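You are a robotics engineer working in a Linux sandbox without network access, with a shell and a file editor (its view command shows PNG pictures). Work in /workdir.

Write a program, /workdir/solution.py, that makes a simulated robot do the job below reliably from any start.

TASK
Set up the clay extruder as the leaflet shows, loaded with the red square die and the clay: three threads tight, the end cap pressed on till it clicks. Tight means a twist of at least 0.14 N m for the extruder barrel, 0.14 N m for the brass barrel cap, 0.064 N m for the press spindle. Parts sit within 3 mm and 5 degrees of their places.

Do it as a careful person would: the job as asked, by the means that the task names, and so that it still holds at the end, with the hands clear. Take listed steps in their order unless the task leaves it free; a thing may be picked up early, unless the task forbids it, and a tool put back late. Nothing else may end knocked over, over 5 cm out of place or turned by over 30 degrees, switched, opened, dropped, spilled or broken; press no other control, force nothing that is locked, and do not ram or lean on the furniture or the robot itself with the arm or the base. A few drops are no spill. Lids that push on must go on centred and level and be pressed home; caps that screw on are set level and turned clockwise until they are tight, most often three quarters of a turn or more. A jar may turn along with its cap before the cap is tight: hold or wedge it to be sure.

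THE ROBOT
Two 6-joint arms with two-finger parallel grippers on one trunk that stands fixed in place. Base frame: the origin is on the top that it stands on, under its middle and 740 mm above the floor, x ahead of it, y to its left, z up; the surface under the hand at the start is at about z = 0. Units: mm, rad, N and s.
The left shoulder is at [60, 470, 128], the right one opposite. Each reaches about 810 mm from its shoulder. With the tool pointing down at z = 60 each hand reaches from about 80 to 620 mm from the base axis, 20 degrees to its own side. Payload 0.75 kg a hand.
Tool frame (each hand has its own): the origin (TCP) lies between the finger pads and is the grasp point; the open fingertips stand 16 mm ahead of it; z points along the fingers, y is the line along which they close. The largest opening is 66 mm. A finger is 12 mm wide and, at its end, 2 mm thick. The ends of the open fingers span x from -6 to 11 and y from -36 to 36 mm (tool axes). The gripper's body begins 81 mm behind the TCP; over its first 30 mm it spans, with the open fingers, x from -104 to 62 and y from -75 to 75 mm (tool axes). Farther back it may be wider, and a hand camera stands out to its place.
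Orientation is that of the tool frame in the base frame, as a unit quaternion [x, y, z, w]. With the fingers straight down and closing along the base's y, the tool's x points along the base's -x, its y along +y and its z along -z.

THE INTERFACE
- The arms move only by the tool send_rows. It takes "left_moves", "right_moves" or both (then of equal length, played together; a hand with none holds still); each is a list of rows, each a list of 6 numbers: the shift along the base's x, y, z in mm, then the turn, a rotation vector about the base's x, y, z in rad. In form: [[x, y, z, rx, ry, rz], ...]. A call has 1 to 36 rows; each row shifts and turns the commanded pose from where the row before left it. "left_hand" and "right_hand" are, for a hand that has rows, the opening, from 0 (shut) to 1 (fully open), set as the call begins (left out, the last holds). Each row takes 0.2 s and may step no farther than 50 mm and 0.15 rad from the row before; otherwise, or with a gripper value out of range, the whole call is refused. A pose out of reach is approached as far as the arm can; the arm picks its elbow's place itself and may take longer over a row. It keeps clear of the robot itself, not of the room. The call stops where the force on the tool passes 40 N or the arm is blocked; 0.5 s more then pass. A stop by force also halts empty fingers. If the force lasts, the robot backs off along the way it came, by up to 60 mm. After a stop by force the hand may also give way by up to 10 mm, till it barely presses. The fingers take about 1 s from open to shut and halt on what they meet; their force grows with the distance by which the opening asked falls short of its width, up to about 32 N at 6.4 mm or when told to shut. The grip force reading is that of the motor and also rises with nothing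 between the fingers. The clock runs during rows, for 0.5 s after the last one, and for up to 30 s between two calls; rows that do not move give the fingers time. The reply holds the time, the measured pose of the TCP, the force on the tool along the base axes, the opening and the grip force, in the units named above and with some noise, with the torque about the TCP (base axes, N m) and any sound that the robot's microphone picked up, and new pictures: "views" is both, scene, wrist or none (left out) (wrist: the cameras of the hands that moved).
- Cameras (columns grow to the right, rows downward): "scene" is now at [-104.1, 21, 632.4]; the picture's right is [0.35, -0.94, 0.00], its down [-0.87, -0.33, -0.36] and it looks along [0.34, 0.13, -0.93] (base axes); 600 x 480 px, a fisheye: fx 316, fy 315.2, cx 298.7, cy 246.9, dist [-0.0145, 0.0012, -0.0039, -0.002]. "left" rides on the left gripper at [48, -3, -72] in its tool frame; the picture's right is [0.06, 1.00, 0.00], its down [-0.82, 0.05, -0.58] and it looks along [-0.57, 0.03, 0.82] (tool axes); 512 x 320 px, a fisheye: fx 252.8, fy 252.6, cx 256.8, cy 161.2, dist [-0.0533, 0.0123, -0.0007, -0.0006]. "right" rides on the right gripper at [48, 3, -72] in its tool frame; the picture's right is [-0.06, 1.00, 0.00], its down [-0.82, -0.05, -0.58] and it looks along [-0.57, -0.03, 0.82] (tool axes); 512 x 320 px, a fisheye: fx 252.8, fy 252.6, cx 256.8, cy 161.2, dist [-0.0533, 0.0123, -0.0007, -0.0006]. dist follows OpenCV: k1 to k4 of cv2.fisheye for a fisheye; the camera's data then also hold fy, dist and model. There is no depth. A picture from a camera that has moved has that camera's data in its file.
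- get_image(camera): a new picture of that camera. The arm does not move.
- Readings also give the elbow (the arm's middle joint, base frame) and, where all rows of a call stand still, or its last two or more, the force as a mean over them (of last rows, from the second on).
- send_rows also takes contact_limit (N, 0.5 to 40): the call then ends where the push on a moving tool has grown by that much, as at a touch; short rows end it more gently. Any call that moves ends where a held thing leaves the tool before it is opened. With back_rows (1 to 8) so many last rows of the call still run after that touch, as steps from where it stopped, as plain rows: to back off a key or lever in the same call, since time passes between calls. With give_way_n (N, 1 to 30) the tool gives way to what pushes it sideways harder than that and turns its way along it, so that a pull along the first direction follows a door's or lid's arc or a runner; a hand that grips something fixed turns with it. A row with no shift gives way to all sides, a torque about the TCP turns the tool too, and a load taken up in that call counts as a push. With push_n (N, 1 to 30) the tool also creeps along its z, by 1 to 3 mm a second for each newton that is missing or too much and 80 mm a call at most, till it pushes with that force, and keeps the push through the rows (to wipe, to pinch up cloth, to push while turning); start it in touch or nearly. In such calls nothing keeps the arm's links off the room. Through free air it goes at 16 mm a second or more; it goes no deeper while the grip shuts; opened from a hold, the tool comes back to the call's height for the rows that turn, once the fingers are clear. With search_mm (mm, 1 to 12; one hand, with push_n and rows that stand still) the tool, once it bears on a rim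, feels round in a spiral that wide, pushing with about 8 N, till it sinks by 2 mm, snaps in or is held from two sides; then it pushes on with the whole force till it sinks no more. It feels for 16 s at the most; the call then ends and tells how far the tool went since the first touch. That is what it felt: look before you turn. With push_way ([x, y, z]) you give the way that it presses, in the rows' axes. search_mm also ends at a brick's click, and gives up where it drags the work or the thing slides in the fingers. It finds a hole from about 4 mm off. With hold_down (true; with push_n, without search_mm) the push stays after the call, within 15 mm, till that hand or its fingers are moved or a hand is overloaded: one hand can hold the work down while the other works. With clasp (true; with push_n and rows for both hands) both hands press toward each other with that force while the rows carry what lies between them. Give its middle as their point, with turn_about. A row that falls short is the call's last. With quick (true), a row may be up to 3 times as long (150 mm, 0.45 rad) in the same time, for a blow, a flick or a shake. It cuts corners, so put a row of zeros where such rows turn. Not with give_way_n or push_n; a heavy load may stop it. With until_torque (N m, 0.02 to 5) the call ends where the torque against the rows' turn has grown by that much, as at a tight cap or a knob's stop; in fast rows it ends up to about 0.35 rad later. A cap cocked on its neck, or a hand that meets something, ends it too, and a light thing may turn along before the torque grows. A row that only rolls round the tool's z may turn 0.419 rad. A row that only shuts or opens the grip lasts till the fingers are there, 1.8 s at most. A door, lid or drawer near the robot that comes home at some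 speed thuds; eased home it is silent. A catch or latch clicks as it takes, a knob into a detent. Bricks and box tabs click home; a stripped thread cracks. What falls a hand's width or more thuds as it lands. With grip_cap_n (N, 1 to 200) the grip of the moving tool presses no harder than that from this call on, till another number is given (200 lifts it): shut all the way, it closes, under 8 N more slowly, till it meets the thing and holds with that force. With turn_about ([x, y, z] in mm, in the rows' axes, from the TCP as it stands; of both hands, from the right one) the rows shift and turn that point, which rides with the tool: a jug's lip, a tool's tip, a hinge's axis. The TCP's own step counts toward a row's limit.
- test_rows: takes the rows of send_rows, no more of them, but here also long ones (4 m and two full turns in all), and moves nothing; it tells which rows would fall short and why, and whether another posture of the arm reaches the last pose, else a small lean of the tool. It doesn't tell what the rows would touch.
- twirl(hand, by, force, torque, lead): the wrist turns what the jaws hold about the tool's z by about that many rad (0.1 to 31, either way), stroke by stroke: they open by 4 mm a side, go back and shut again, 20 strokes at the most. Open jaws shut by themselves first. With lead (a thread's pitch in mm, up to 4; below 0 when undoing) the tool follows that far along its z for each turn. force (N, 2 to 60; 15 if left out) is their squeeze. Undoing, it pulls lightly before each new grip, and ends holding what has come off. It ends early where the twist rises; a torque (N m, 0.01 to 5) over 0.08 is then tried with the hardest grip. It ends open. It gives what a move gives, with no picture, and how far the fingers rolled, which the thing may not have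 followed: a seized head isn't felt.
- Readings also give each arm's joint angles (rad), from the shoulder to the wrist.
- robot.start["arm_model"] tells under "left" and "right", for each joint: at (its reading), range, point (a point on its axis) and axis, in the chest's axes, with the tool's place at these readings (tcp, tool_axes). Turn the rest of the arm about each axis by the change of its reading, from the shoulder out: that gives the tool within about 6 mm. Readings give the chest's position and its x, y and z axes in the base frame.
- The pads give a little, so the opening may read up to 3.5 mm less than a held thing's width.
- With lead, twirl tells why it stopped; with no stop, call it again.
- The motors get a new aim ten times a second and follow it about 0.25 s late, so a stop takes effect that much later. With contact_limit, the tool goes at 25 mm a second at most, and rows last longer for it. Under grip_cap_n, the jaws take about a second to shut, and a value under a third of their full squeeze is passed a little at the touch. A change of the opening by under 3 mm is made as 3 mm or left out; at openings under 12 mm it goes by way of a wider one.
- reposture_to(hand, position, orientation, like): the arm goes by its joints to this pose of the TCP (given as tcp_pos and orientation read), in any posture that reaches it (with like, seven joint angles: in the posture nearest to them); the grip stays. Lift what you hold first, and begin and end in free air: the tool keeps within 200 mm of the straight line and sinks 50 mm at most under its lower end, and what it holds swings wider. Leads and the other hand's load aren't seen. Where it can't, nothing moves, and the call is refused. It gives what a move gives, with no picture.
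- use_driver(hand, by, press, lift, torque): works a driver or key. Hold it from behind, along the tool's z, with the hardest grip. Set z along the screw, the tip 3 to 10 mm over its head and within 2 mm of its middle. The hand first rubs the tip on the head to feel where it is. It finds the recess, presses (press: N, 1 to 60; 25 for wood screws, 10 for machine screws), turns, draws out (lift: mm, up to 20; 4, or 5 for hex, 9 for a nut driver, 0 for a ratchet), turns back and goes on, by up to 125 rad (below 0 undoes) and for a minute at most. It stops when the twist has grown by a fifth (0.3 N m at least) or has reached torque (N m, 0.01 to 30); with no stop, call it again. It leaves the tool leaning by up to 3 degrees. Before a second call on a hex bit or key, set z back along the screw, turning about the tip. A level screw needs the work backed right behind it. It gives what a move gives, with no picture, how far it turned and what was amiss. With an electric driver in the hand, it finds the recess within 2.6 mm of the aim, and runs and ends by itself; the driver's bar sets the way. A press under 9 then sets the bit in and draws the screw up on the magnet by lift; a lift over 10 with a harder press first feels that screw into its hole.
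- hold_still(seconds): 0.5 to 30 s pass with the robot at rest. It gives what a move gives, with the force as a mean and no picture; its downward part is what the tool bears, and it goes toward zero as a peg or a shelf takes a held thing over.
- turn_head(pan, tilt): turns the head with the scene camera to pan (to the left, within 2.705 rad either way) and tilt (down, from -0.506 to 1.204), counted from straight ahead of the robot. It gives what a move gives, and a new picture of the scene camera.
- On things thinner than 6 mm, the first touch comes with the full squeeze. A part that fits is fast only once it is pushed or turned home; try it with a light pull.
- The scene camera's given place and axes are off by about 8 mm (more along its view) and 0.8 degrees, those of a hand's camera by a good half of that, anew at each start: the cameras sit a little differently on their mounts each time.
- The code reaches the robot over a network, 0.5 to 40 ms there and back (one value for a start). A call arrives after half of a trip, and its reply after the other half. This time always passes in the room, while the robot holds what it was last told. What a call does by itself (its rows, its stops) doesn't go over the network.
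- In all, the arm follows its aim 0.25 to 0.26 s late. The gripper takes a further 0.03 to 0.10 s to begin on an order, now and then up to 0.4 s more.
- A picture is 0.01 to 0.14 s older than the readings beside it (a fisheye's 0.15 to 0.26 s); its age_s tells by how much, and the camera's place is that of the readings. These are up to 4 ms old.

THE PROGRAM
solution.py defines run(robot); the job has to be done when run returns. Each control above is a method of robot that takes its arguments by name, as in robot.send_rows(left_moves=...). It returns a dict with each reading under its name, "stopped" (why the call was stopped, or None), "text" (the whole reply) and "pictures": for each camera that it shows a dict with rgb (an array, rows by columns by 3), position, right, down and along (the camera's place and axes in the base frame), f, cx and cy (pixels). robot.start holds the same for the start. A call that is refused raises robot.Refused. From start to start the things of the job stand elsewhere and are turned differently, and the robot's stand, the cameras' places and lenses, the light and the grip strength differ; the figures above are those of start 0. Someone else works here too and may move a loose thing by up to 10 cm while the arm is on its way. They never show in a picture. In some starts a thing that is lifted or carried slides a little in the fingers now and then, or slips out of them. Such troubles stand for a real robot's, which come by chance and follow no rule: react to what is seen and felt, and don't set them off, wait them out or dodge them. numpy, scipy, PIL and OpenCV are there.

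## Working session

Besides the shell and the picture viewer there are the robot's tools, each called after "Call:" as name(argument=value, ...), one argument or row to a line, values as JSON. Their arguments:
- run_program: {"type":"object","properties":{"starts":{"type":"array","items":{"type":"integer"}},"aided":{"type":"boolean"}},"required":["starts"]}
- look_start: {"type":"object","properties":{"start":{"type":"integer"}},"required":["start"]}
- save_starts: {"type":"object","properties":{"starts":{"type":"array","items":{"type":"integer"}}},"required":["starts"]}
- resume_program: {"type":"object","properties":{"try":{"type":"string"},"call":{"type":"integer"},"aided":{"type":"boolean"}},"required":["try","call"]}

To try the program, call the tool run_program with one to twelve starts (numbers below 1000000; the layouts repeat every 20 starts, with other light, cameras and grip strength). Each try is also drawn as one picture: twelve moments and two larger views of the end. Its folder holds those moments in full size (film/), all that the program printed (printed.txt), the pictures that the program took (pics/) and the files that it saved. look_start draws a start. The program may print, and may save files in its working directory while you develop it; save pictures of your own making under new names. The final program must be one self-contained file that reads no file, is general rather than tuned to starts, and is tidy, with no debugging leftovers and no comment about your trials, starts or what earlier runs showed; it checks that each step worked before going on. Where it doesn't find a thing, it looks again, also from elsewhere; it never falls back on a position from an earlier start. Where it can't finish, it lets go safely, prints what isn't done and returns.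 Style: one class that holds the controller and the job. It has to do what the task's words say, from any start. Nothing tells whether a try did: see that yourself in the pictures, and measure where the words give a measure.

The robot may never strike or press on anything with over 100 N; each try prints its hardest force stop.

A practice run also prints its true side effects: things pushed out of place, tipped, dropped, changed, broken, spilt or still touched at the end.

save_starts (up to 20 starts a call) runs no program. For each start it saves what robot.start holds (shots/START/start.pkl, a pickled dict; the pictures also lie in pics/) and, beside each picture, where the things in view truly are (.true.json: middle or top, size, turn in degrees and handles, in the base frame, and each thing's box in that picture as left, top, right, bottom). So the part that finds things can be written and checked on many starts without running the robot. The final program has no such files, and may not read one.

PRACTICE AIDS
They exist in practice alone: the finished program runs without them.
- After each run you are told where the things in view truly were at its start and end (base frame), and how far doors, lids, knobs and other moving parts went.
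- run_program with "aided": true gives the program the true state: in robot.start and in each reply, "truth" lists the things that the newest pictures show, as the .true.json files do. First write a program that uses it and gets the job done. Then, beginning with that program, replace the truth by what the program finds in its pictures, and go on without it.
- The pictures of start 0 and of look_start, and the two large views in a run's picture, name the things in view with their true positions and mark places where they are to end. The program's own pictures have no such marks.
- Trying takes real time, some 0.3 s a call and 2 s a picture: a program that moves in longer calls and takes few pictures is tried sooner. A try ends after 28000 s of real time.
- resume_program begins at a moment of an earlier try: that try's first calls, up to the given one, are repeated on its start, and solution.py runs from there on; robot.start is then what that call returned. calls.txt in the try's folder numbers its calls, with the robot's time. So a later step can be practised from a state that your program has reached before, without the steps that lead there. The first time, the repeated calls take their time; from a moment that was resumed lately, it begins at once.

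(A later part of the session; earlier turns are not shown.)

```bash
cd /workdir/work; cat src/50_motion.py src/60_seeing.py
```

```text
# ---------------------------------------------------------------- the controller and the job

class ExtruderJob:
    """Controller and job. A step that goes wrong raises RuntimeError and is tried afresh."""

    def __init__(self, robot):
        self.robot = robot
        self.reply = robot.start
        self.arms = [self.new_arm('left', 1), self.new_arm('right', -1)]
        self.head = Record(state=np.zeros(6), cov=np.diag([5, 5, 9, 0.01, 0.01, 0.01]) ** 2)
        self.stand = None
        self.leaflet = None
        self.places = {}
        self.fitted = {}
        self.fastened = set()
        self.moved = set()
        self.refuted = []
        self.spindle_in_block = True
        self.informed = False

    def new_arm(self, name, side):
        """An arm's state holds its joints' offsets, its shoulder's shift and a small local error of the tool."""
        shoulder = np.add(self.reply['chest position'], self.reply['arm_model'][name]['point'][1])
        doubt = np.r_[0.025, 0.02, 0.02, 0.05, 0.05, 0.05, 12, 12, 1, LOCAL_ERROR]
        arm = Record(name=name, side=side, shoulder=shoulder, mount=nominal_mount(side), calibrated=False,
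                     state=np.zeros(15), cov=np.diag(doubt ** 2), way=np.zeros(6), bias=np.zeros(6),
                     anchored=False, held=None, grip=None, shunned=[])
        arm.seen_from = self.posture(arm)
        arm.command = self.aim(arm, arm.seen_from)
        return arm

    # -------- where the arm is

    def other(self, arm):
        return self.arms[arm is self.arms[0]]

    def posture(self, arm):
        turn = Rotation.from_quat(self.reply[arm.name + '_orientation']).as_matrix()
        return inverse(arm.shoulder, pose(self.reply[arm.name + '_tcp_pos'], turn))

    def opening(self, arm):
        return self.reply[arm.name + '_opening']

    def tool(self, arm, joints=None, state=None):
        """The tool's true pose for postures as they are read."""
        joints = self.posture(arm) if joints is None else joints
        state = arm.state if state is None else state
        return forward(arm.shoulder + state[6:9], joints + state[:6])[0] @ twist(state[9:])

    def postures(self, arm, tools):
        """The postures, as they are read, for true poses of the tool."""
        return inverse(arm.shoulder + arm.state[6:9], tools @ inv(twist(arm.state[9:]))) - arm.state[:6]

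    def balls(self, arm, joints, opening, load=None):
        """Middles (postures by balls by 3) and radii of balls that fill the arm and the balls of its load."""
        joints = np.atleast_2d(joints)
        tools, elbows = forward(arm.shoulder + arm.state[6:9], joints + arm.state[:6])
        hand = np.vstack([both_fingers(FINGER_BALLS, opening), HAND_BALLS] + ([] if load is None else [load]))
        wrists = tools[:, :3, 3] - HAND * tools[:, :3, 2]
        links = np.hstack([np.linspace(arm.shoulder, elbows, 8, axis=1)[:, 2:], np.linspace(elbows, wrists, 8, axis=1)])
        middles = hand[:, :3] @ tools[:, :3, :3].swapaxes(1, 2) + tools[:, None, :3, 3]
        return np.hstack([middles, links]), np.r_[hand[:, 3], np.full(links.shape[1], 38)]

    # -------- what is in the way

    def stack(self):
        """The solids of the stand and of the parts on its axis."""
        return STAND + [solid for name, seat in self.fitted.items() if name != 'tray'
                        for solid in lifted(KINDS[name].solids, seat[2, 3], yaw_of(seat))]

    def mounted(self, name):
        """Tells whether a part that is not yet fitted already sits on the extruder."""
        return name in self.places and self.places[name][2, 3] > 7

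    def things(self, skip=()):
        """Solids and pose of the extruder and of all that stands on the table."""
        found = [(KINDS[name].solids, where) for name, where in self.places.items() if name not in skip]
        if 'tray' in self.fitted:
            found.append((TRAY, self.stand @ self.fitted['tray']))
        if self.stand is not None and 'stand' not in skip:
            found.append((self.stack(), self.stand))
        return found

    def obstacles(self, arm, skip=()):
        """The things, the other hand, the arms' feet, the head's post and the leaflet."""
        found = self.things(skip) + [
            ([tube(105, -20, 400)], pose(self.tool(self.other(arm))[:3, 3])),
            ([tube(100, 0, 120)], standing(*self.other(arm).shoulder[:2])),
            ([tube(104, 0, 66)], standing(*arm.shoulder[:2])),
            ([tube(40, 0, 88)], pose()), ([tube(20, 0, 560)], pose((6, 0, 90), about(1, -0.36)))]
        if self.leaflet is not None:
            found += [([LEAFLET_SHEET], self.leaflet @ LEAFLET_FACE), ([box(0, 96, -210, 210, 0, 150)], self.leaflet)]
        return found

    def clearance(self, arm, joints, opening, obstacles, load=None):
        """For each posture the least gap between the arm and the obstacles."""
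        middles, radii = self.balls(arm, joints, opening, load)
        gaps = [distance(solids, apply(inv(where), middles)) - radii for solids, where in obstacles]
        return np.min(gaps, axis=(0, 2))

    def load(self, arm):
        """Balls in tool axes that outline the held part."""
        if arm.held is None:
            return None
        points = outline(KINDS[arm.held].solids, UP, 16)[0]
        return np.c_[apply(arm.grip, points), np.zeros(len(points))]

    # -------- moving

    @staticmethod
    def aim(arm, joints, extra=0.0):
        """The command at which the arm comes to rest in a posture."""
        return forward(arm.shoulder, joints + lead(joints, arm.way) + arm.bias + extra)[0]

    def send(self, arm, rows, **options):
        """Sends rows and keeps track of the commanded pose. Gives the reason of a stop."""
        rows = [[float(value) for value in row] for row in rows]
        self.reply = self.robot.send_rows(**{arm.name + '_moves': rows}, **options)
        if arm.held == 'end cap' and any(sound in str(self.reply.get('heard')) for sound in ('snap', 'click')):
            self.fastened.add(arm.held)
        for step in map(twist, rows):
            arm.command = pose(step[:3, 3] + arm.command[:3, 3], step[:3, :3] @ arm.command[:3, :3])
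        stopped = self.reply['stopped'] or next((key for key in self.reply if 'out of reach' in key), None)
        if stopped:
            arm.way, arm.bias, arm.anchored = np.zeros(6), np.zeros(6), False
            arm.command = self.aim(arm, self.posture(arm))
        return stopped

    def follow(self, arm, path, ease=1, push=0.0, **options):
        """Moves through the postures. The command leads each joint by its sag and its friction.

        With push the soft joints are wound up on the way, till the tool presses down with that force.
        """
        last, before, rows = self.posture(arm), arm.command, []
        rates = self.tool(arm)[:3, :3] @ slopes(lambda some: self.tool(arm, some), last)[:3]
        wound = -push * rates[2] / 1000 / STIFFNESS
        for joints in path:
            moving = abs(joints - last) > 0.0007
            arm.way, last = np.where(moving, np.sign(joints - last), arm.way), np.where(moving, joints, last)
            after = self.aim(arm, last, wound)
            step = row_between(before, after)
            count = ease + int(max(norm(step[:3]) / 48, norm(step[3:]) / 0.145))
            rows += [step / count] * count
            before = after
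        rows.append(STILL)
        for first in range(0, len(rows), 36):
            stopped = self.send(arm, rows[first:first + 36], **options)
            if stopped:
                return stopped
        return None

    def falls_short(self, arm, path):
        """Asks the robot whether its own body or its reach would keep the arm off a path."""
        commands = [arm.command] + [self.aim(arm, joints) for joints in path]
        rows = [row_between(before, after).tolist() for before, after in zip(commands, commands[1:])]
        return any('fall short' in key for key in self.robot.test_rows(**{arm.name + '_moves': rows}))

    def lag(self, arm):
        """How far each joint trails its command beyond what sag and friction explain."""
        joints = self.posture(arm)
        return inverse(arm.shoulder, arm.command) - joints - lead(joints, arm.way) - arm.bias

    def glide(self, arm, path, ease=1):
        """Follows a path that is meant to be free, and learns what is left of the joints' lag."""
        stopped = self.follow(arm, path, ease)
        if stopped:
            raise RuntimeError(f'the {arm.name} arm was stopped: {stopped}')
        if arm.anchored:
            arm.bias = np.clip(arm.bias + self.lag(arm), -0.06, 0.06)
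        else:
            arm.command = self.aim(arm, self.posture(arm))

    def relax(self, arm):
        """Takes the push off the hand where it is."""
        arm.way = np.zeros(6)
        self.follow(arm, [self.posture(arm)], ease=2)

    def line(self, arm, goal, pace):
        """The postures of a straight way to the goal in steps of so many mm."""
        start = self.tool(arm)
        way = untwist(inv(start) @ goal)
        count = 1 + int(max(norm(way[:3]) / pace, norm(way[3:]) / 0.1))
        path = self.postures(arm, np.array([start @ twist(way * (i + 1) / count) for i in range(count)]))
        if not within_range(path, -0.1).all():
            raise RuntimeError(f'the {arm.name} arm cannot reach along its way')
        return path

    def rise(self, arm, height, pace=12):
        """Lifts the hand straight up, as far of the height as it reaches."""
        tools = pose(np.outer(np.linspace(0, height, 1 + int(np.ceil(height / pace)))[1:], UP)) @ self.tool(arm)
        path = self.postures(arm, tools)
        self.glide(arm, path[np.cumprod(within_range(path, -0.08)) > 0])

    def settle(self, arm, goal, point=PINCH, tolerance=0.8):
        """Brings a point of the tool over its place at the goal.

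        The last millimetres are left to the wrist, which hops there, since its joints stick at small steps.
        """
        for _ in range(7):
            joints = self.posture(arm)
            now = self.tool(arm, joints) @ pose(point)
            miss, lean = apply(goal, point) - now[:3, 3], untwist(goal @ inv(now))[3:]
            if norm(miss[:2]) > 3 or abs(miss[2]) > 2.5 or norm(lean) > 0.025:
                step = self.postures(arm, goal) - joints
                self.glide(arm, [joints + step * (abs(step) > 0.002)], ease=3)
            elif norm(miss[:2]) > tolerance:
                rates = now[:2, :3] @ slopes(lambda some: self.tool(arm, some) @ pose(point), joints)[:3, 3:5]
                trimmed = joints + np.r_[0, 0, 0, np.linalg.solve(rates, miss[:2]), 0]
                self.glide(arm, [trimmed + WRIST_HOP, trimmed + WRIST_HOP, trimmed])
            else:
                break

    def leg(self, arm, start, end, pace):
        """Postures from start to end, by the joints, about so many mm apart."""
        rough = self.tool(arm, np.linspace(start, end, 6))
        length = norm(np.diff(rough[:, :3, 3], axis=0), axis=1).sum()
        turn = abs(end - start)[[0, 3, 5]].sum()
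        return np.linspace(start, end, 2 + int(max(length, 200 * turn) / pace))[1:]

    def travel(self, arm, goal):
        """Goes to a posture by the shortest way that keeps well clear of everything."""
        start, load, opening = self.posture(arm), self.load(arm), self.opening(arm)
        obstacles = self.obstacles(arm) + [(TABLE, pose())]
        ends = self.tool(arm, np.array([start, goal]))
        end_gaps = self.clearance(arm, [start, goal], opening, obstacles, load)

        def shortfall(first, last):
            path = self.leg(arm, first, last, 20)
            apart = norm(self.tool(arm, path)[:, None, :3, 3] - ends[:, :3, 3], axis=2)
            wanted = np.minimum(30, (end_gaps - 3 + 0.25 * apart).min(1))
            return max(0, (wanted - self.clearance(arm, path, opening, obstacles, load)).max())

        def detours(joints, tool):
            inward = np.r_[arm.shoulder[:2] - tool[:2, 3], 0]
            moves = lattice((0, 35, 80, 130, 190, 250), (0, 70, 140, 220))[1:] @ [UP, inward / norm(inward)]
            vias = self.postures(arm, pose(moves) @ tool)
            return [(joints, 0)] + [(via, shortfall(joints, via)) for via in vias[within_range(vias)]]

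        def length(way):
            return norm(np.diff(self.tool(arm, np.array(way))[:, :3, 3], axis=0), axis=1).sum()

        best, least = [start, goal], shortfall(start, goal)
        if least > 0:
            outward, homeward = detours(start, ends[0]), detours(goal, ends[1])
            options = [([start, first, last, goal], max(a, b)) for first, a in outward for last, b in homeward]
            for way, short in sorted(options, key=lambda option: length(option[0])):
                if short < least:
                    short = max(short, shortfall(way[1], way[2]))
                    if short < least:
                        best, least = way, short
        if least > 15:
            raise RuntimeError(f'the {arm.name} arm has no free way')
        arm.bias = np.zeros(6)
        self.glide(arm, np.vstack([self.leg(arm, a, b, 28) for a, b in zip(best, best[1:])]))

    def park(self, arm):
        goal = self.postures(arm, pose((300, 400 * arm.side, 240), pointing(-0.3 * arm.side, 0)))
        if abs(goal - self.posture(arm)).max() > 0.15:
            self.travel(arm, goal)
        if not arm.anchored:
            arm.command, arm.anchored = forward(arm.shoulder, goal)[0], True
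            self.reply = self.robot.reposture_to(
                hand=arm.name, position=arm.command[:3, 3].tolist(), like=list(self.reply[arm.name + '_joint angles']),
                orientation=Rotation.from_matrix(arm.command[:3, :3]).as_quat().tolist())

    def set_fingers(self, arm, opening, **options):
        options[arm.name + '_hand'] = float(np.clip(opening / FULL_OPENING, 0, 1))
        self.send(arm, [STILL], **options)

    # -------- seeing

    def bare_view(self, arm):
        self.send(arm, [STILL], views='wrist')
        return make_view(self.reply['pictures'][arm.name])

    def hand_view(self, arm):
        """A picture by the hand's camera, with the fingers masked."""
        view = self.bare_view(arm)
        joints = self.posture(arm)
        keep = np.r_[np.ones(9), np.full(6, np.exp(-norm(joints - arm.seen_from) / 0.6))]
        arm.state, arm.seen_from = keep * arm.state, joints
        arm.cov = np.outer(keep, keep) * arm.cov + np.diag((1.01 - keep ** 2) * np.r_[np.zeros(9), LOCAL_ERROR] ** 2)
        view.eye, view.camera = arm, lambda state: self.tool(arm, joints, state) @ arm.mount
        view.mask |= finger_mask(view, arm.mount, self.opening(arm))
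        return view

    def head_view(self, pan):
        """A picture by the head's camera, with the robot's own body masked."""
        self.reply = self.robot.turn_head(pan=pan, tilt=1.2)
        view = make_view(self.robot.get_image(camera='scene')['pictures']['scene'])
        view.eye, view.camera = self.head, lambda state: view.given @ twist(state)
        back = inv(view.camera(self.head.state))
        for arm in self.arms:
            middles, radii = self.balls(arm, self.posture(arm), self.opening(arm))
            middles = apply(back, middles[0])
            sizes = view.focal[0] * (radii + 8) / norm(middles, axis=1)
            for pixel, size in zip(project(view, middles), sizes):
                cv2.circle(view.mask, (int(pixel[0]), int(pixel[1])), int(size), 1, -1)
            view.mask |= silhouette(view, back @ standing(*arm.shoulder[:2]), [tube(100, 0, 60)])
        view.mask |= silhouette(view, back, [tube(45, 0, 80)])
        return view

    @staticmethod
    def cover(view, things):
        """Masks things that are known."""
        for solids, where in things:
            view.mask |= silhouette(view, inv(view.camera(view.eye.state)) @ where, solids)

    def register(self, view, solids, where, doubt, reaches, others=()):
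        """Fits solids at about a pose, and the camera's own state with them. The doubt is that of the pose."""
        size, back = len(view.eye.state), inv(view.camera(view.eye.state))

        def place(state):
            return inv(view.camera(state[:size])) @ where @ twist(state[size:])

        cov = np.diag(np.r_[np.zeros(size), doubt] ** 2)
        cov[:size, :size] = view.eye.cov
        near = [(some, back @ at) for some, at in others if norm((at - where)[:2, 3]) < 220]
        result = fit(view, solids, place, np.r_[view.eye.state, np.zeros(6)], cov, reaches, near)
        result.pose, result.frame = where @ twist(result.state[size:]), place(result.state)
        return result

    @staticmethod
    def learn(view, result):
        """Keeps what a good fit tells about the camera."""
        size = len(view.eye.state)
        view.eye.state, view.eye.cov = result.state[:size], result.cov[:size, :size]

    def fit_mount(self, arm):
        """Finds how the hand's camera sits, from the fingers' edges at three openings."""
        state, cov = np.zeros(6), np.diag([3, 3, 5, 0.005, 0.005, 0.005]) ** 2
        for opening in (40, 20, FULL_OPENING):
            self.set_fingers(arm, opening)
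            view = self.bare_view(arm)
            result = fit(view, finger_edges(self.opening(arm)), lambda some: inv(nominal_mount(arm.side) @ twist(some)),
                         state, cov, (7, 4, 3, 2))
            if result.found > 0.6:
                state, cov = result.state, result.cov
        arm.mount = nominal_mount(arm.side) @ twist(state)

    def sight_stand(self, view, reaches=(5, 3, 2, 2)):
        """Corrects the camera's state by the extruder as it stands. Tells whether that was seen."""
        result = self.register(view, self.stack(), self.stand, EXACT, reaches, self.things(skip=('stand',)))
        if result.found > 0.45:
            self.learn(view, result)
        return result.found > 0.45

    def viewpoints(self, arm, target, distances):
        """Postures above all loose things from which the hand's camera looks at a point, best first."""
        toward = np.arctan2(*(target - arm.shoulder)[1::-1])
        options = lattice(toward + span(1.6, 0.4), (0, 0.25, 0.5, 0.75), distances)
        cameras = pose(target, pointing(options[:, 0], options[:, 1]) @ arm.mount[:3, :3] @ about(0, 0.2))
        joints = self.postures(arm, cameras @ pose(np.outer(-options[:, 2], UP)) @ inv(arm.mount))
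        cost = awkwardness(joints) + options[:, 2] / 100
        cost[self.clearance(arm, joints, FULL_OPENING, self.obstacles(arm) + [(TABLE, standing(z=70))]) < 40] = np.inf
        return joints[np.argsort(cost)[:np.isfinite(cost).sum()]]

    def look_round(self, arm, target, distances, count):
        """Yields pictures of a point from postures that differ as much as can be."""
        self.park(self.other(arm))
        options, used = self.viewpoints(arm, target, distances), []
        for _ in range(min(count, len(options))):
            novelty = np.min([norm(options - old, axis=1) for old in used], 0) if used else 0
            used.append(options[np.argmax(novelty - np.linspace(0, 0.5, len(options)))])
            self.travel(arm, used[-1])
            yield self.hand_view(arm)

    def calibrate(self, arm):
        """Learns how the hand's camera sits and, from the stand, the errors of the arm's readings."""
        self.fit_mount(arm)
        seen = 0
        for view in self.look_round(arm, apply(self.stand, (-15, 0, 35)), (210, 250, 290), 8):
            seen += self.sight_stand(view, (9, 7, 5, 3, 2, 2))
            if seen == 4:
                arm.calibrated = True
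                return
        raise RuntimeError(f'the {arm.name} hand does not see the stand')

    def measure(self, view, name, doubt):
        """Corrects a thing's place by a hand's picture. Tells whether it was seen there."""
        thing, others = KINDS[name], self.things(skip=(name,))
        result = self.register(view, thing.solids, self.places[name], doubt, (4, 3, 2, 2), others)
        if result.found > 0.4 and name in ('die', 'wheel', 'spindle'):
            result = self.register(view, thing.solids, self.turned_right(view, thing, result), doubt, (3, 2, 2), others)
        if result.found > 0.5:
            self.learn(view, result)
            self.places[name] = result.pose
        return result.found > 0.5

    @staticmethod
    def turned_right(view, thing, result):
        """The fitted pose, turned so that the thing's hole or hexagon lies on the picture's edges."""
        yaws, shifts = span(np.pi / thing.folds, 0.04), lattice(span(0.4, 0.4), span(0.4, 0.4), [0])
        frames = result.frame @ pose(turn=about(2, yaws))
        scores = sum(np.array([shift_scores(view, frame, [solid], shifts, 0.8, [(thing.solids, frame)]).max()
                               for frame in frames]) for solid in thing.solids if solid.kind != 'tube')
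        return result.pose @ standing(yaw=yaws[scores.argmax()])

    # -------- finding things

    def seek(self, view, name):
        """Where a kind of thing stands on the table by its colour and its edges, or None."""
        thing, best, least = KINDS[name], None, 0.75
        for peak in colour_peaks(view, thing, self.leaflet, 4):
            result = self.register(view, thing.solids, peak, on_table(name, 4), (4, 3, 2, 2))
            colour = colour_score(view, result.frame, thing)
            score = result.found + 0.6 * colour
            score -= 0.2 * any(other == name and norm((old - result.pose)[:2, 3]) < 10 for other, old in self.refuted)
            if colour > 0.2 and score > least:
                best, least = grounded(result.pose), score
        return best

    def note(self, view, names):
        """Notes the places of those of the things that a picture shows. Gives the names of the others."""
        self.cover(view, self.things(skip=names))
        for name in list(names):
            where = self.seek(view, name)
            if where is not None:
                self.put(name, where)
                self.cover(view, [(KINDS[name].solids, where)])
                names = [other for other in names if other != name]
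        return names

    def put(self, name, where):
        """Notes a thing's place; the spindle goes with its block till it is drawn out."""
        self.places[name] = where
        if name == 'block' and self.spindle_in_block:
            self.places['spindle'] = where @ standing(z=SPINDLE_IN_BLOCK)

    def find_leaflet(self, view):
        """The pose at which the leaflet's sheet best covers what is white."""
        white = view.tones[..., 0] > np.median(table_tones(view)[..., 0]) + 0.25
        paper = np.where(view.mask, 0.4, cv2.morphologyEx(white.astype(np.uint8), cv2.MORPH_CLOSE, np.ones((7, 7))))
        back = inv(view.camera(self.head.state))
        sheet = apply(LEAFLET_FACE, lattice(np.linspace(-60, 360, 29), np.linspace(-270, 270, 37), [0]))
        inside = distance([LEAFLET_SHEET], apply(inv(LEAFLET_FACE), sheet)) < 0.1
        best = np.array([600.0, 0.0, 0.0])
        for steps in ((32, 60, 0.12), (8, 12, 0.03), (2, 3, 0.01)):
            options = best + lattice(*(span(5 * step, step) for step in steps))
            points = np.array([apply(back @ standing(x, y, 0, yaw), sheet) for x, y, yaw in options])
            best = options[(read_at(paper, project(view, points)) @ (2.0 * inside - 1)).argmax()]
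        return standing(best[0], best[1], 0, best[2])

    def survey(self):
        """Finds the stand and the loose things with the head's camera. What is hidden now keeps its place."""
        names = [name for name in KINDS if name not in ('stand', 'spindle', *self.fitted) and not self.mounted(name)]
        for pan in (0.0, 0.6, -0.6):
            view = self.head_view(pan)
            if self.stand is None:
                self.leaflet = self.find_leaflet(view)
                self.stand = self.seek(view, 'stand')
            if self.stand is not None:
                self.sight_stand(view, (3, 2, 2))
                names = self.note(view, names)
            if not self.missing():
                break
        if self.stand is None:
            raise RuntimeError('the stand is not seen')

    def missing(self):
        """The things whose places are not known."""
        return [name for name in KINDS if name not in ('stand', 'spindle', *self.fitted, *self.places)]

    def search(self):
        """Looks for missing things with the hands' cameras, first where the extruder hides the table from the head."""
        behind = self.stand[:3, 3] * (1 + 110 / norm(self.stand[:3, 3]))
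        for target in [behind, *lattice((400, 220, 60), (150, -150, 330, -330), [0])]:
            for arm in sorted(self.arms, key=lambda some: -some.side * target[1])[:1 + (target is behind)]:
                if any(name not in self.fitted and name not in self.places for name in STEPS):
                    for view in self.look_round(arm, target, (260, 300), 1):
                        self.sight_stand(view)
                        self.note(view, self.missing())
```

```bash
cd /workdir/work; cat src/70_handling.py src/80_fitting.py src/90_job.py
```

```text
    # -------- choosing grasps

    def pick_costs(self, arm, name, tools, opening):
        """What it costs to come down to each tool pose and to lift the part from there."""
        joints = np.array([self.postures(arm, raised(tools, share * (headroom(name) + 15))) for share in (0, 0.5, 1)])
        costs = awkwardness(joints).max(0)
        for posture in arm.shunned:
            costs += 12 * np.exp(-(norm(joints[0] - posture, axis=1) / 0.25) ** 2)
        fine = np.isfinite(costs)
        if fine.any():
            obstacles = self.obstacles(arm, (name,))
            gaps = np.min([self.clearance(arm, some[fine], opening, obstacles) for some in joints], 0)
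            costs[fine] += np.where(gaps > 1, 0.04 * np.maximum(12 - gaps, 0) ** 2, np.inf)
        return costs

    def seat_yaws(self, name):
        """The turns that a part may have on the extruder."""
        if name == 'wheel' and 'spindle' in self.fitted:
            return yaw_of(self.fitted['spindle']) + TURN / 12 + np.arange(6) * TURN / 6
        return np.linspace(0, TURN, {'tray': 2, 'die': 4}.get(name, 72), endpoint=False)

    def nearest_yaw(self, name, yaw):
        return yaw + min(wrap(self.seat_yaws(name) - yaw), key=abs)

    def seat_costs(self, arm, name, grasp, yaws):
        """What it costs to fit a part that is held so, for each turn of the part."""
        joints = np.array([self.postures(arm, self.stand @ where(name, yaws) @ grasp) for where in (resting, entering)])
        costs = awkwardness(joints).max(0)
        fine = np.isfinite(costs)
        if fine.any():
            obstacles = self.obstacles(arm, (name,) if name == 'tray' else (name, 'stand'))
            gaps = np.min([self.clearance(arm, some[fine], STEPS[name].width + 10, obstacles) for some in joints], 0)
            costs[fine] += np.where(gaps > 2, 0.02 * np.maximum(12 - gaps, 0) ** 2, np.inf)
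        return costs

    def fitting_costs(self, arm, name, tilt, azimuths):
        """What it costs to fit a part that is gripped from each azimuth; a thread needs room to turn."""
        costs = self.seat_costs(arm, name, grasp_of(STEPS[name], 0, tilt), np.linspace(0, TURN, 72, endpoint=False))
        turned = np.round((azimuths[:, None] + self.seat_yaws(name)) / TURN * 72).astype(int) % 72
        return costs[turned].min(1) + (25 / max(np.isfinite(costs).sum() - 8, 0.01) if STEPS[name].pitch else 0)

    def plan(self, name, arms, where, to_fit=True):
        """The best way to pick a part that stands so and, if asked, to fit it with the same grasp."""
        step, best = STEPS[name], Record(cost=100.0, arm=None)
        azimuths = np.linspace(0, TURN, step.ways or 24, endpoint=False)
        for arm in arms:
            for tilt in TILTS:
                grasps = grasp_of(step, azimuths, tilt)
                common = 2.5 * tilt + 0.05 * abs(self.postures(arm, where @ grasps) - self.posture(arm))[:, 5]
                common += self.fitting_costs(arm, name, tilt, azimuths) if to_fit else 0
                for spare, extra in ((18, 0), (9, 0.6)):
                    opening = min(step.width + spare, FULL_OPENING)
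                    costs = self.pick_costs(arm, name, where @ grasps, opening) + common + extra
                    if costs.min() < best.cost:
                        best = Record(cost=costs.min(), arm=arm, grasp=grasps[costs.argmin()], opening=opening)
        return best

    def choose(self, name, arms, to_fit):
        """The best plan that the robot's own body allows."""
        for _ in range(10):
            plan = self.plan(name, arms, self.places[name], to_fit)
            if plan.arm is None:
                break
            arm, tool = plan.arm, self.places[name] @ plan.grasp
            above, plan.posture = self.postures(arm, np.array([raised(tool, headroom(name) + 15), raised(tool, -2)]))
            if not self.falls_short(arm, [*self.leg(arm, self.posture(arm), above, 80), plan.posture]):
                return plan
            arm.shunned.append(plan.posture)
        raise RuntimeError(f'the {name} cannot be gripped where it stands')

    # -------- picking and carrying

    def hover(self, arm, tool, highest, lowest):
        """Goes over a tool pose, as high between two heights as the arm reaches."""
        stops = self.postures(arm, np.array([raised(tool, height) for height in np.linspace(highest, lowest, 6)]))
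        fine = within_range(stops)
        self.travel(arm, stops[fine.argmax() if fine.any() else -1])

    def examine(self, arm, name, doubt):
        """Measures by the hand's camera where a part stands."""
        view, mounted = self.hand_view(arm), self.mounted(name)
        subject = 'block' if name == 'spindle' and self.spindle_in_block else name
        self.sight_stand(view)
        if not self.measure(view, subject, on_extruder(name) if mounted else on_table(subject, doubt)):
            self.refuted.append((subject, self.places.pop(subject)))
            self.places.pop(name, None)
            raise RuntimeError(f'the {name} is not where it was')
        if not mounted:
            self.put(subject, grounded(self.places[subject]))

    def close_on(self, arm, name):
        self.set_fingers(arm, 0, grip_cap_n=STEPS[name].force)
        if not -5 < self.opening(arm) - STEPS[name].width < 3:
            raise RuntimeError(f'the fingers did not close on the {name}')

    def take(self, name, to_fit):
        """Grips a part, choosing the grasp anew as the part is measured ever better. Gives the arm."""
        plan, over = self.choose(name, self.arms, to_fit), headroom(name)
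        arm = plan.arm
        self.park(self.other(arm))
        for height, doubt in ((over + 55, 8), (over, 3)):
            self.set_fingers(arm, FULL_OPENING if height > over else plan.opening)
            self.hover(arm, self.places[name] @ plan.grasp, height, over)
            self.examine(arm, name, doubt)
            plan = self.choose(name, [arm], to_fit)
        tool = self.places[name] @ plan.grasp
        arm.shunned.append(plan.posture)
        self.set_fingers(arm, plan.opening)
        if norm(row_between(tool, self.tool(arm))[3:]) > 0.15:
            self.hover(arm, tool, over, over)
        self.settle(arm, raised(tool, over), tolerance=1.2)
        self.glide(arm, self.line(arm, raised(tool, 1.5), 6))
        self.settle(arm, tool, tolerance=1.2)
        self.close_on(arm, name)
        arm.shunned.pop()
        arm.held, arm.grip = name, inv(self.tool(arm)) @ self.places.pop(name)
        self.spindle_in_block &= name != 'spindle'
        return arm

    def pick(self, name, to_fit):
        arm = self.take(name, to_fit)
        self.rise(arm, 45 if name == 'spindle' else 25, 6)
        return arm

    def check_grip(self, arm):
        """Measures how the part lies in the fingers. Gives the picture, with the part masked."""
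        view, thing = self.hand_view(arm), KINDS[arm.held]
        middle = pose(PINCH)

        def place(state):
            return inv(arm.mount) @ middle @ twist(state) @ inv(middle) @ arm.grip

        same, slid = (fit(view, thing.solids, place, np.zeros(6), np.diag(doubt) ** 2, reaches) for doubt, reaches in (
            ([0.5, 0.3, 0.5, 0.008, 0.02, 0.01], (3, 2, 2)), ([2.5, 0.7, 3, 0.02, 0.1, 0.04], (6, 4, 3, 2, 2))))
        result = slid if slid.found > same.found + 0.05 else same
        if result.found < 0.4:
            raise RuntimeError(f'the {arm.held} is not seen in the fingers')
        arm.grip = arm.mount @ place(result.state)
        view.mask |= grown(silhouette(view, place(result.state), thing.solids), 3)
        return view

    def carry(self, arm, goal):
        """Carries the held part to a pose in the stand's axes, correcting by the hand's camera on the way down."""
        goal = self.stand @ goal
        self.hover(arm, goal @ inv(arm.grip), 30, 0)
        self.sight_stand(self.check_grip(arm))
        self.glide(arm, self.line(arm, raised(goal, 1.5) @ inv(arm.grip), 6))
        for _ in range(2):
            self.sight_stand(self.check_grip(arm))
            self.settle(arm, goal @ inv(arm.grip), arm.grip[:3, 3], 1.5)

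    def bring(self, arm):
        """Carries the held part to where its fitting begins. Gives the turn that it has there."""
        name = arm.held
        self.check_grip(arm)
        yaws = self.seat_yaws(name)
        costs = self.seat_costs(arm, name, inv(arm.grip), yaws)
        if STEPS[name].pitch:
            strokes = self.strokes(arm, name, resting(name) @ inv(arm.grip), yaws)
            costs += 2 * abs(strokes - 0.75 * strokes.max())
        if not np.isfinite(costs.min()):
            raise RuntimeError(f'the {name} cannot be fitted as it is held')
        self.carry(arm, entering(name, yaws[costs.argmin()]))
        return yaws[costs.argmin()]

    def let_go(self, arm, where):
        """Opens the fingers on a part that has been set at a pose in the stand's axes, and lifts the hand off it."""
        name = arm.held
        self.relax(arm)
        self.set_fingers(arm, STEPS[name].width + 14)
        arm.held, self.places[name] = None, self.stand @ where
        self.rise(arm, headroom(name) + 25)

    def free_spot(self, arm):
        """Where to set the held part aside: well clear of everything and handy for a hand that can fit it."""
        name, yaws = arm.held, np.linspace(0, TURN, 24, endpoint=False)
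        spots = lattice(np.arange(120, 460, 20), span(400, 20), [0])
        others = self.obstacles(arm) + [([tube(85, 0, 250)] + TRAY_LANE * ('tray' not in self.fitted), self.stand)]
        room = np.min([distance(solids, apply(inv(where), spots + 4 * UP)) for solids, where in others], 0)
        crowding = 0.002 * np.maximum(55 + breadth(name) - room, 0) ** 2 + 100 * (room < 12 + breadth(name))
        order, best, least = crowding + abs(spots[:, 1]) / 150, None, 100
        for _ in range(16):
            index = order.argmin()
            order[norm(spots - spots[index], axis=1) < 45] = np.inf
            options = pose(spots[index], about(2, yaws))
            costs = self.pick_costs(arm, name, options @ inv(arm.grip), STEPS[name].width + 14) + crowding[index]
            if costs.min() < least:
                cost = costs.min() + min(self.plan(name, self.arms, options[costs.argmin()]).cost, 20)
                best, least = (options[costs.argmin()], cost) if cost < least else (best, least)
        if best is None:
            raise RuntimeError(f'there is no free place for the {name}')
        return best

    def set_aside(self, arm):
        """Sets the held part on a free spot of the table, or the spindle back into its block."""
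        if arm.held == 'spindle':
            yaws = np.linspace(0, TURN, 24, endpoint=False)
            options = self.places['block'] @ pose(SPINDLE_IN_BLOCK * UP, about(2, yaws))
            goal, touch = options[self.pick_costs(arm, 'spindle', options @ inv(arm.grip), 36).argmin()], BLOCK.high
        else:
            goal, touch = self.free_spot(arm), 0
        goal = inv(self.stand) @ goal
        self.carry(arm, raised(goal, touch - goal[2, 3] + 12))
        if not self.lower(arm, goal, touch):
            raise RuntimeError(f'the {arm.held} does not go down')
        self.spindle_in_block |= arm.held == 'spindle'
        self.let_go(arm, goal)

    # -------- fitting

    def held_at(self, arm):
        """The held part's pose in the stand's axes."""
        return inv(self.stand) @ self.tool(arm) @ arm.grip

    def holding_at(self, arm, places, yaws):
        """The postures that give the held part these places and turns in the stand's axes."""
        return self.postures(arm, self.stand @ pose(places, about(2, yaws)) @ inv(arm.grip))

    def lower(self, arm, goal, touch):
        """Sets the held part down at a pose in the stand's axes. Tells whether it got there.

        The soft arm is told to go a little deeper, which presses gently. A part that bears on a rim, which it
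        can from the height touch on, is rubbed round in growing circles till it slips in.
        """
        middle, rest, yaw, deeper = goal[:3, 3] * (1, 1, 0), goal[2, 3], yaw_of(goal), 6.0
        over = self.stand @ raised(goal, touch + 2.5 - rest) @ inv(arm.grip)
        self.glide(arm, self.line(arm, over, 2))
        self.settle(arm, over, arm.grip[:3, 3])
        places = np.outer(np.arange(self.held_at(arm)[2, 3], rest - deeper, -1.5), UP)
        for radius in (2, 3.5, 5, 0):
            self.follow(arm, self.holding_at(arm, middle + places, yaw))
            height = self.held_at(arm)[2, 3] - deeper
            if height + deeper < rest + 1.4:
                return True
            places = np.vstack([np.c_[ngon(12, radius), np.full(12, height)],
                                np.outer(np.arange(height, rest - deeper, -2.5), UP)])
        return False

    def slide(self, arm, yaw):
        """Slides the held tray into the stand's tunnel as far as the back wall. Tells whether it got there."""
        start, seat = self.held_at(arm)[0, 3], resting('tray')[:3, 3]
        if start < seat[0] - 30:
            front = (inv(self.held_at(arm)) @ pose(self.held_at(arm)[:3, 3] + (65, 0, 0)))[:3, 3]
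            mouth = self.stand @ standing(seat[0] - 64, 0, seat[2] + 4, yaw) @ inv(arm.grip)
            self.glide(arm, self.line(arm, mouth, 4))
            self.settle(arm, mouth, apply(arm.grip, front))
            start = self.held_at(arm)[0, 3]
        for end in (max(start, seat[0] - 46), seat[0] + 2.5):
            places = np.linspace((start, 0, seat[2] + 4), (end, 0, seat[2] + 3), 2 + int((end - start) / 3))
            self.follow(arm, self.holding_at(arm, places, yaw))
            start = self.held_at(arm)[0, 3]
            if start < end - 7:
                return False
        self.follow(arm, self.holding_at(arm, np.linspace(places[-1], seat + (2, 0, -3), 4), yaw))
        return True

    def strokes(self, arm, name, tool, yaws):
        """How far clockwise a hand can follow a part from each turn; tool is its pose at the turn 0."""
        turns = np.linspace(TURN, 0, 72, endpoint=False)
        joints = self.postures(arm, self.stand @ pose(turn=about(2, turns)) @ tool)
        fine = within_range(joints, 0.1)
        fine[fine] = self.clearance(arm, joints[fine], STEPS[name].width + 14, self.obstacles(arm, ('stand',))) > 10
        firsts = np.round(-np.asarray(yaws) / TURN * 72).astype(int)
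        return np.maximum(np.cumprod(fine[(firsts[:, None] + np.arange(72)) % 72], 1).sum(1) - 1, 0) * TURN / 72

    def regrip(self, arm, height):
        """Opens the fingers, swings back round the part and grips it anew. Gives its turn and the next stroke."""
        name, step = arm.held, STEPS[arm.held]
        self.relax(arm)
        self.set_fingers(arm, step.width + 14)
        yaws, holds = self.seat_yaws(name), [grasp_of(step, 0, tilt) for tilt in TILTS]
        strokes = np.array([self.strokes(arm, name, raised(hold, height), yaws) for hold in holds])
        best = np.argmax(strokes.max(1) - 1.7 * np.array(TILTS))
        yaw, stroke, arm.grip = yaws[strokes[best].argmax()], strokes[best].max(), inv(holds[best])
        back = self.holding_at(arm, height * UP, yaw - np.linspace(stroke, 0, 2 + int(stroke / 0.17)))
        back = back[abs(back - self.posture(arm)).sum(1).argmin():]
        self.glide(arm, np.vstack([self.line(arm, self.tool(arm, back[0]), 6), back]))
        self.settle(arm, self.tool(arm, back[-1]), tolerance=1.2)
        self.close_on(arm, name)
        return yaw, stroke

    def screw(self, arm, yaw):
        """Turns the held part clockwise, stroke by stroke, until it is tight.

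        Where the thread's end is due or a twist has been felt, it goes in small steps, till the twist has
        grown well beyond what is needed.
        """
        name, step, small = arm.held, STEPS[arm.held], 0.08
        length = (step.rest - step.seat) / step.pitch * TURN
        stroke = self.strokes(arm, name, resting(name) @ inv(arm.grip), [yaw])[0]
        turned, wary_till, felt = 0.0, 0.0, [FREE_TWIST] * 3

        def height(angle):
            return step.rest - step.pitch * np.minimum(angle, length) / TURN

        while turned < length + 1.5 * TURN:
            if stroke < small / 2:
                yaw, stroke = self.regrip(arm, height(turned))
            wary = turned < wary_till or turned > length - 1.2
            reach = min(stroke, small if wary else min(length - turned - 1.1, 1.5))
            turns = np.linspace(0, reach, 2 + int(reach / 0.085))[1:]
            path = self.holding_at(arm, np.outer(height(turned + turns) - 4 * (turned < 1), UP), yaw - turns)
            if self.follow(arm, path, **({} if wary else {'until_torque': 0.2})):
                turned += max(wrap(yaw - yaw_of(self.held_at(arm))), small)
                stroke, wary_till = 0.0, turned + 0.6
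                continue
            yaw, stroke, turned = yaw - reach, stroke - reach, turned + reach
            felt.append(self.reply[arm.name + '_wrist_torque'][2])
            excess = np.array(felt[-5:]) - np.percentile(felt, 40) - step.twist_needed
            self.trace(arm, name, turned, felt, excess)
            if wary and (excess[-1] > 0.17 or (excess > 0.06).sum() >= 3):
                return
        raise RuntimeError(f'the {name} does not get tight')

    def press(self, arm):
        """Presses the held end cap down, harder and harder, till its click is heard."""
        posture = self.posture(arm)
        for force in (10, 14, 18, 23, 28):
            self.follow(arm, [posture], ease=4, push=force)
            if arm.held in self.fastened:
                return
        raise RuntimeError('the end cap does not click')

    def inspect(self, arm, name):
        """Looks at how a part sits on the extruder, from elsewhere too if need be, and notes it as fitted if it is."""
        def views():
            yield self.hand_view(arm)
            yield from self.look_round(arm, self.places[name][:3, 3] + KINDS[name].height * UP, (150, 200, 250), 3)

        for view in views():
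            self.sight_stand(view)
            if self.measure(view, name, on_extruder(name)):
                break
        else:
            del self.places[name]
            raise RuntimeError(f'the {name} is not seen on the extruder')
        seen = inv(self.stand) @ self.places[name]
        yaw = self.nearest_yaw(name, yaw_of(seen))
        seat = standing(*resting(name)[:2, 3], STEPS[name].seat, yaw)
        off = untwist(inv(seat) @ seen)
        self.trace2(arm, name, off)
        if abs(off[:3]).max() < 1.8 and norm(off[3:]) < 0.055 and (name in self.fastened or name not in FASTENED):
            self.fitted[name] = seen if name == 'tray' else seat @ standing(yaw=off[5])
            del self.places[name]

    def install(self, arm, yaw):
        """Fits the held part, which is at its entry or already on the extruder, lets go and looks at it."""
        name, step = arm.held, STEPS[arm.held]
        if not (self.slide(arm, yaw) if name == 'tray' else self.lower(arm, resting(name, yaw), step.touch)):
            raise RuntimeError(f'the {name} does not go in')
        if step.pitch:
            self.screw(arm, yaw)
            self.fastened.add(name)
        if name == 'end cap':
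            self.press(arm)
        self.let_go(arm, standing(*resting(name)[:2, 3], step.seat, yaw_of(self.held_at(arm))))
        self.inspect(arm, name)

    # -------- the job

    def free_hand(self, arm, keep):
        """After a setback: leaves a part that is in, opens an empty hand, and sets a held part aside unless it is kept."""
        name = arm.held
        self.relax(arm)
        if name is not None:
            at, seat = self.held_at(arm), resting(name)
            if norm((at - seat)[:2, 3]) < 6 and at[2, 3] < seat[2, 3] + 2:
                return self.let_go(arm, standing(*seat[:2, 3], at[2, 3], yaw_of(at)))
            if self.opening(arm) > STEPS[name].width - 6:
                self.withdraw(arm)
                return None if keep else self.set_aside(arm)
        arm.held = None
        self.set_fingers(arm, self.opening(arm) + 10)

    def withdraw(self, arm):
        """Takes a held part back out of the extruder."""
        at, entry = self.held_at(arm), entering(arm.held)
        if norm(at[:2, 3]) < 100 and at[2, 3] < entry[2, 3] + 5 * (arm.held == 'tray'):
            self.glide(arm, self.line(arm, self.stand @ pose((entry - at)[:3, 3]) @ at @ inv(arm.grip), 4))

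    def take_stock(self, keep):
        """Frees the hands and finds out how everything stands."""
        for arm in self.arms:
            self.free_hand(arm, keep)
        if any(arm.held for arm in self.arms):
            return
        for arm in self.arms:
            self.park(arm)
        self.survey()
        for arm in self.arms:
            if not arm.calibrated:
                self.calibrate(arm)
        self.search()
        for name in [name for name in STEPS if self.mounted(name)]:
            self.inspect(self.nearest_arm(), name)

    def nearest_arm(self):
        return min(self.arms, key=lambda arm: norm(arm.shoulder - self.stand[:3, 3]))

    def in_the_way(self, name):
        """A part that has to be set aside first: one in the tray's lane, or this one if no hand can fit it from there."""
        if name == 'tray':
            for other in STEPS:
                if other in self.places and other not in ('tray', 'spindle'):
                    if distance(TRAY_LANE, apply(inv(self.stand), self.places[other][:3, 3] + UP)) < breadth(other):
                        return other
        limit = 100 if name == 'spindle' or name in self.moved else 5
        return name if self.plan(name, self.arms, self.places[name]).cost >= limit else None

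    def advance(self, name):
        """Does what comes next for a part."""
        arm = next((arm for arm in self.arms if arm.held == name), None)
        if arm is not None:
            self.install(arm, self.bring(arm))
        elif name not in self.places:
            self.places[name] = self.stand @ resting(name, self.seat_yaws(name)[0])
            self.inspect(self.nearest_arm(), name)
        elif self.mounted(name):
            arm = self.take(name, False)
            self.install(arm, self.nearest_yaw(name, yaw_of(self.held_at(arm))))
        else:
            other = self.in_the_way(name)
            arm = self.pick(other or name, not other)
            if other:
                self.set_aside(arm)
                self.moved.add(other)
            else:
                self.install(arm, self.bring(arm))

    def fit_part(self, name):
        """Tells whether the part got fitted. After each setback stock is taken anew."""
        for attempt in range(14):
            try:
                if not self.informed:
                    self.take_stock(keep=attempt % 3 != 2 and name in [arm.held for arm in self.arms])
                    self.informed = True
                if name not in self.fitted:
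                    self.advance(name)
            except (RuntimeError, self.robot.Refused) as setback:
                self.setback(setback)
                self.informed = False
            if name in self.fitted:
                return True
        return False

    def setback(self, setback):
        print(f'Setback: {setback}.')

    def run(self):
        done = all(self.fit_part(name) for name in STEPS)
        for arm in self.arms:
            for action in (lambda: self.free_hand(arm, keep=False), lambda: self.park(arm)):
                try:
                    action()
                except (RuntimeError, self.robot.Refused) as setback:
                    self.setback(setback)
        print('The extruder is set up.' if done else
              'Not done: ' + ', '.join(name for name in STEPS if name not in self.fitted) + '.')


def run(robot):
    ExtruderJob(robot).run()
```

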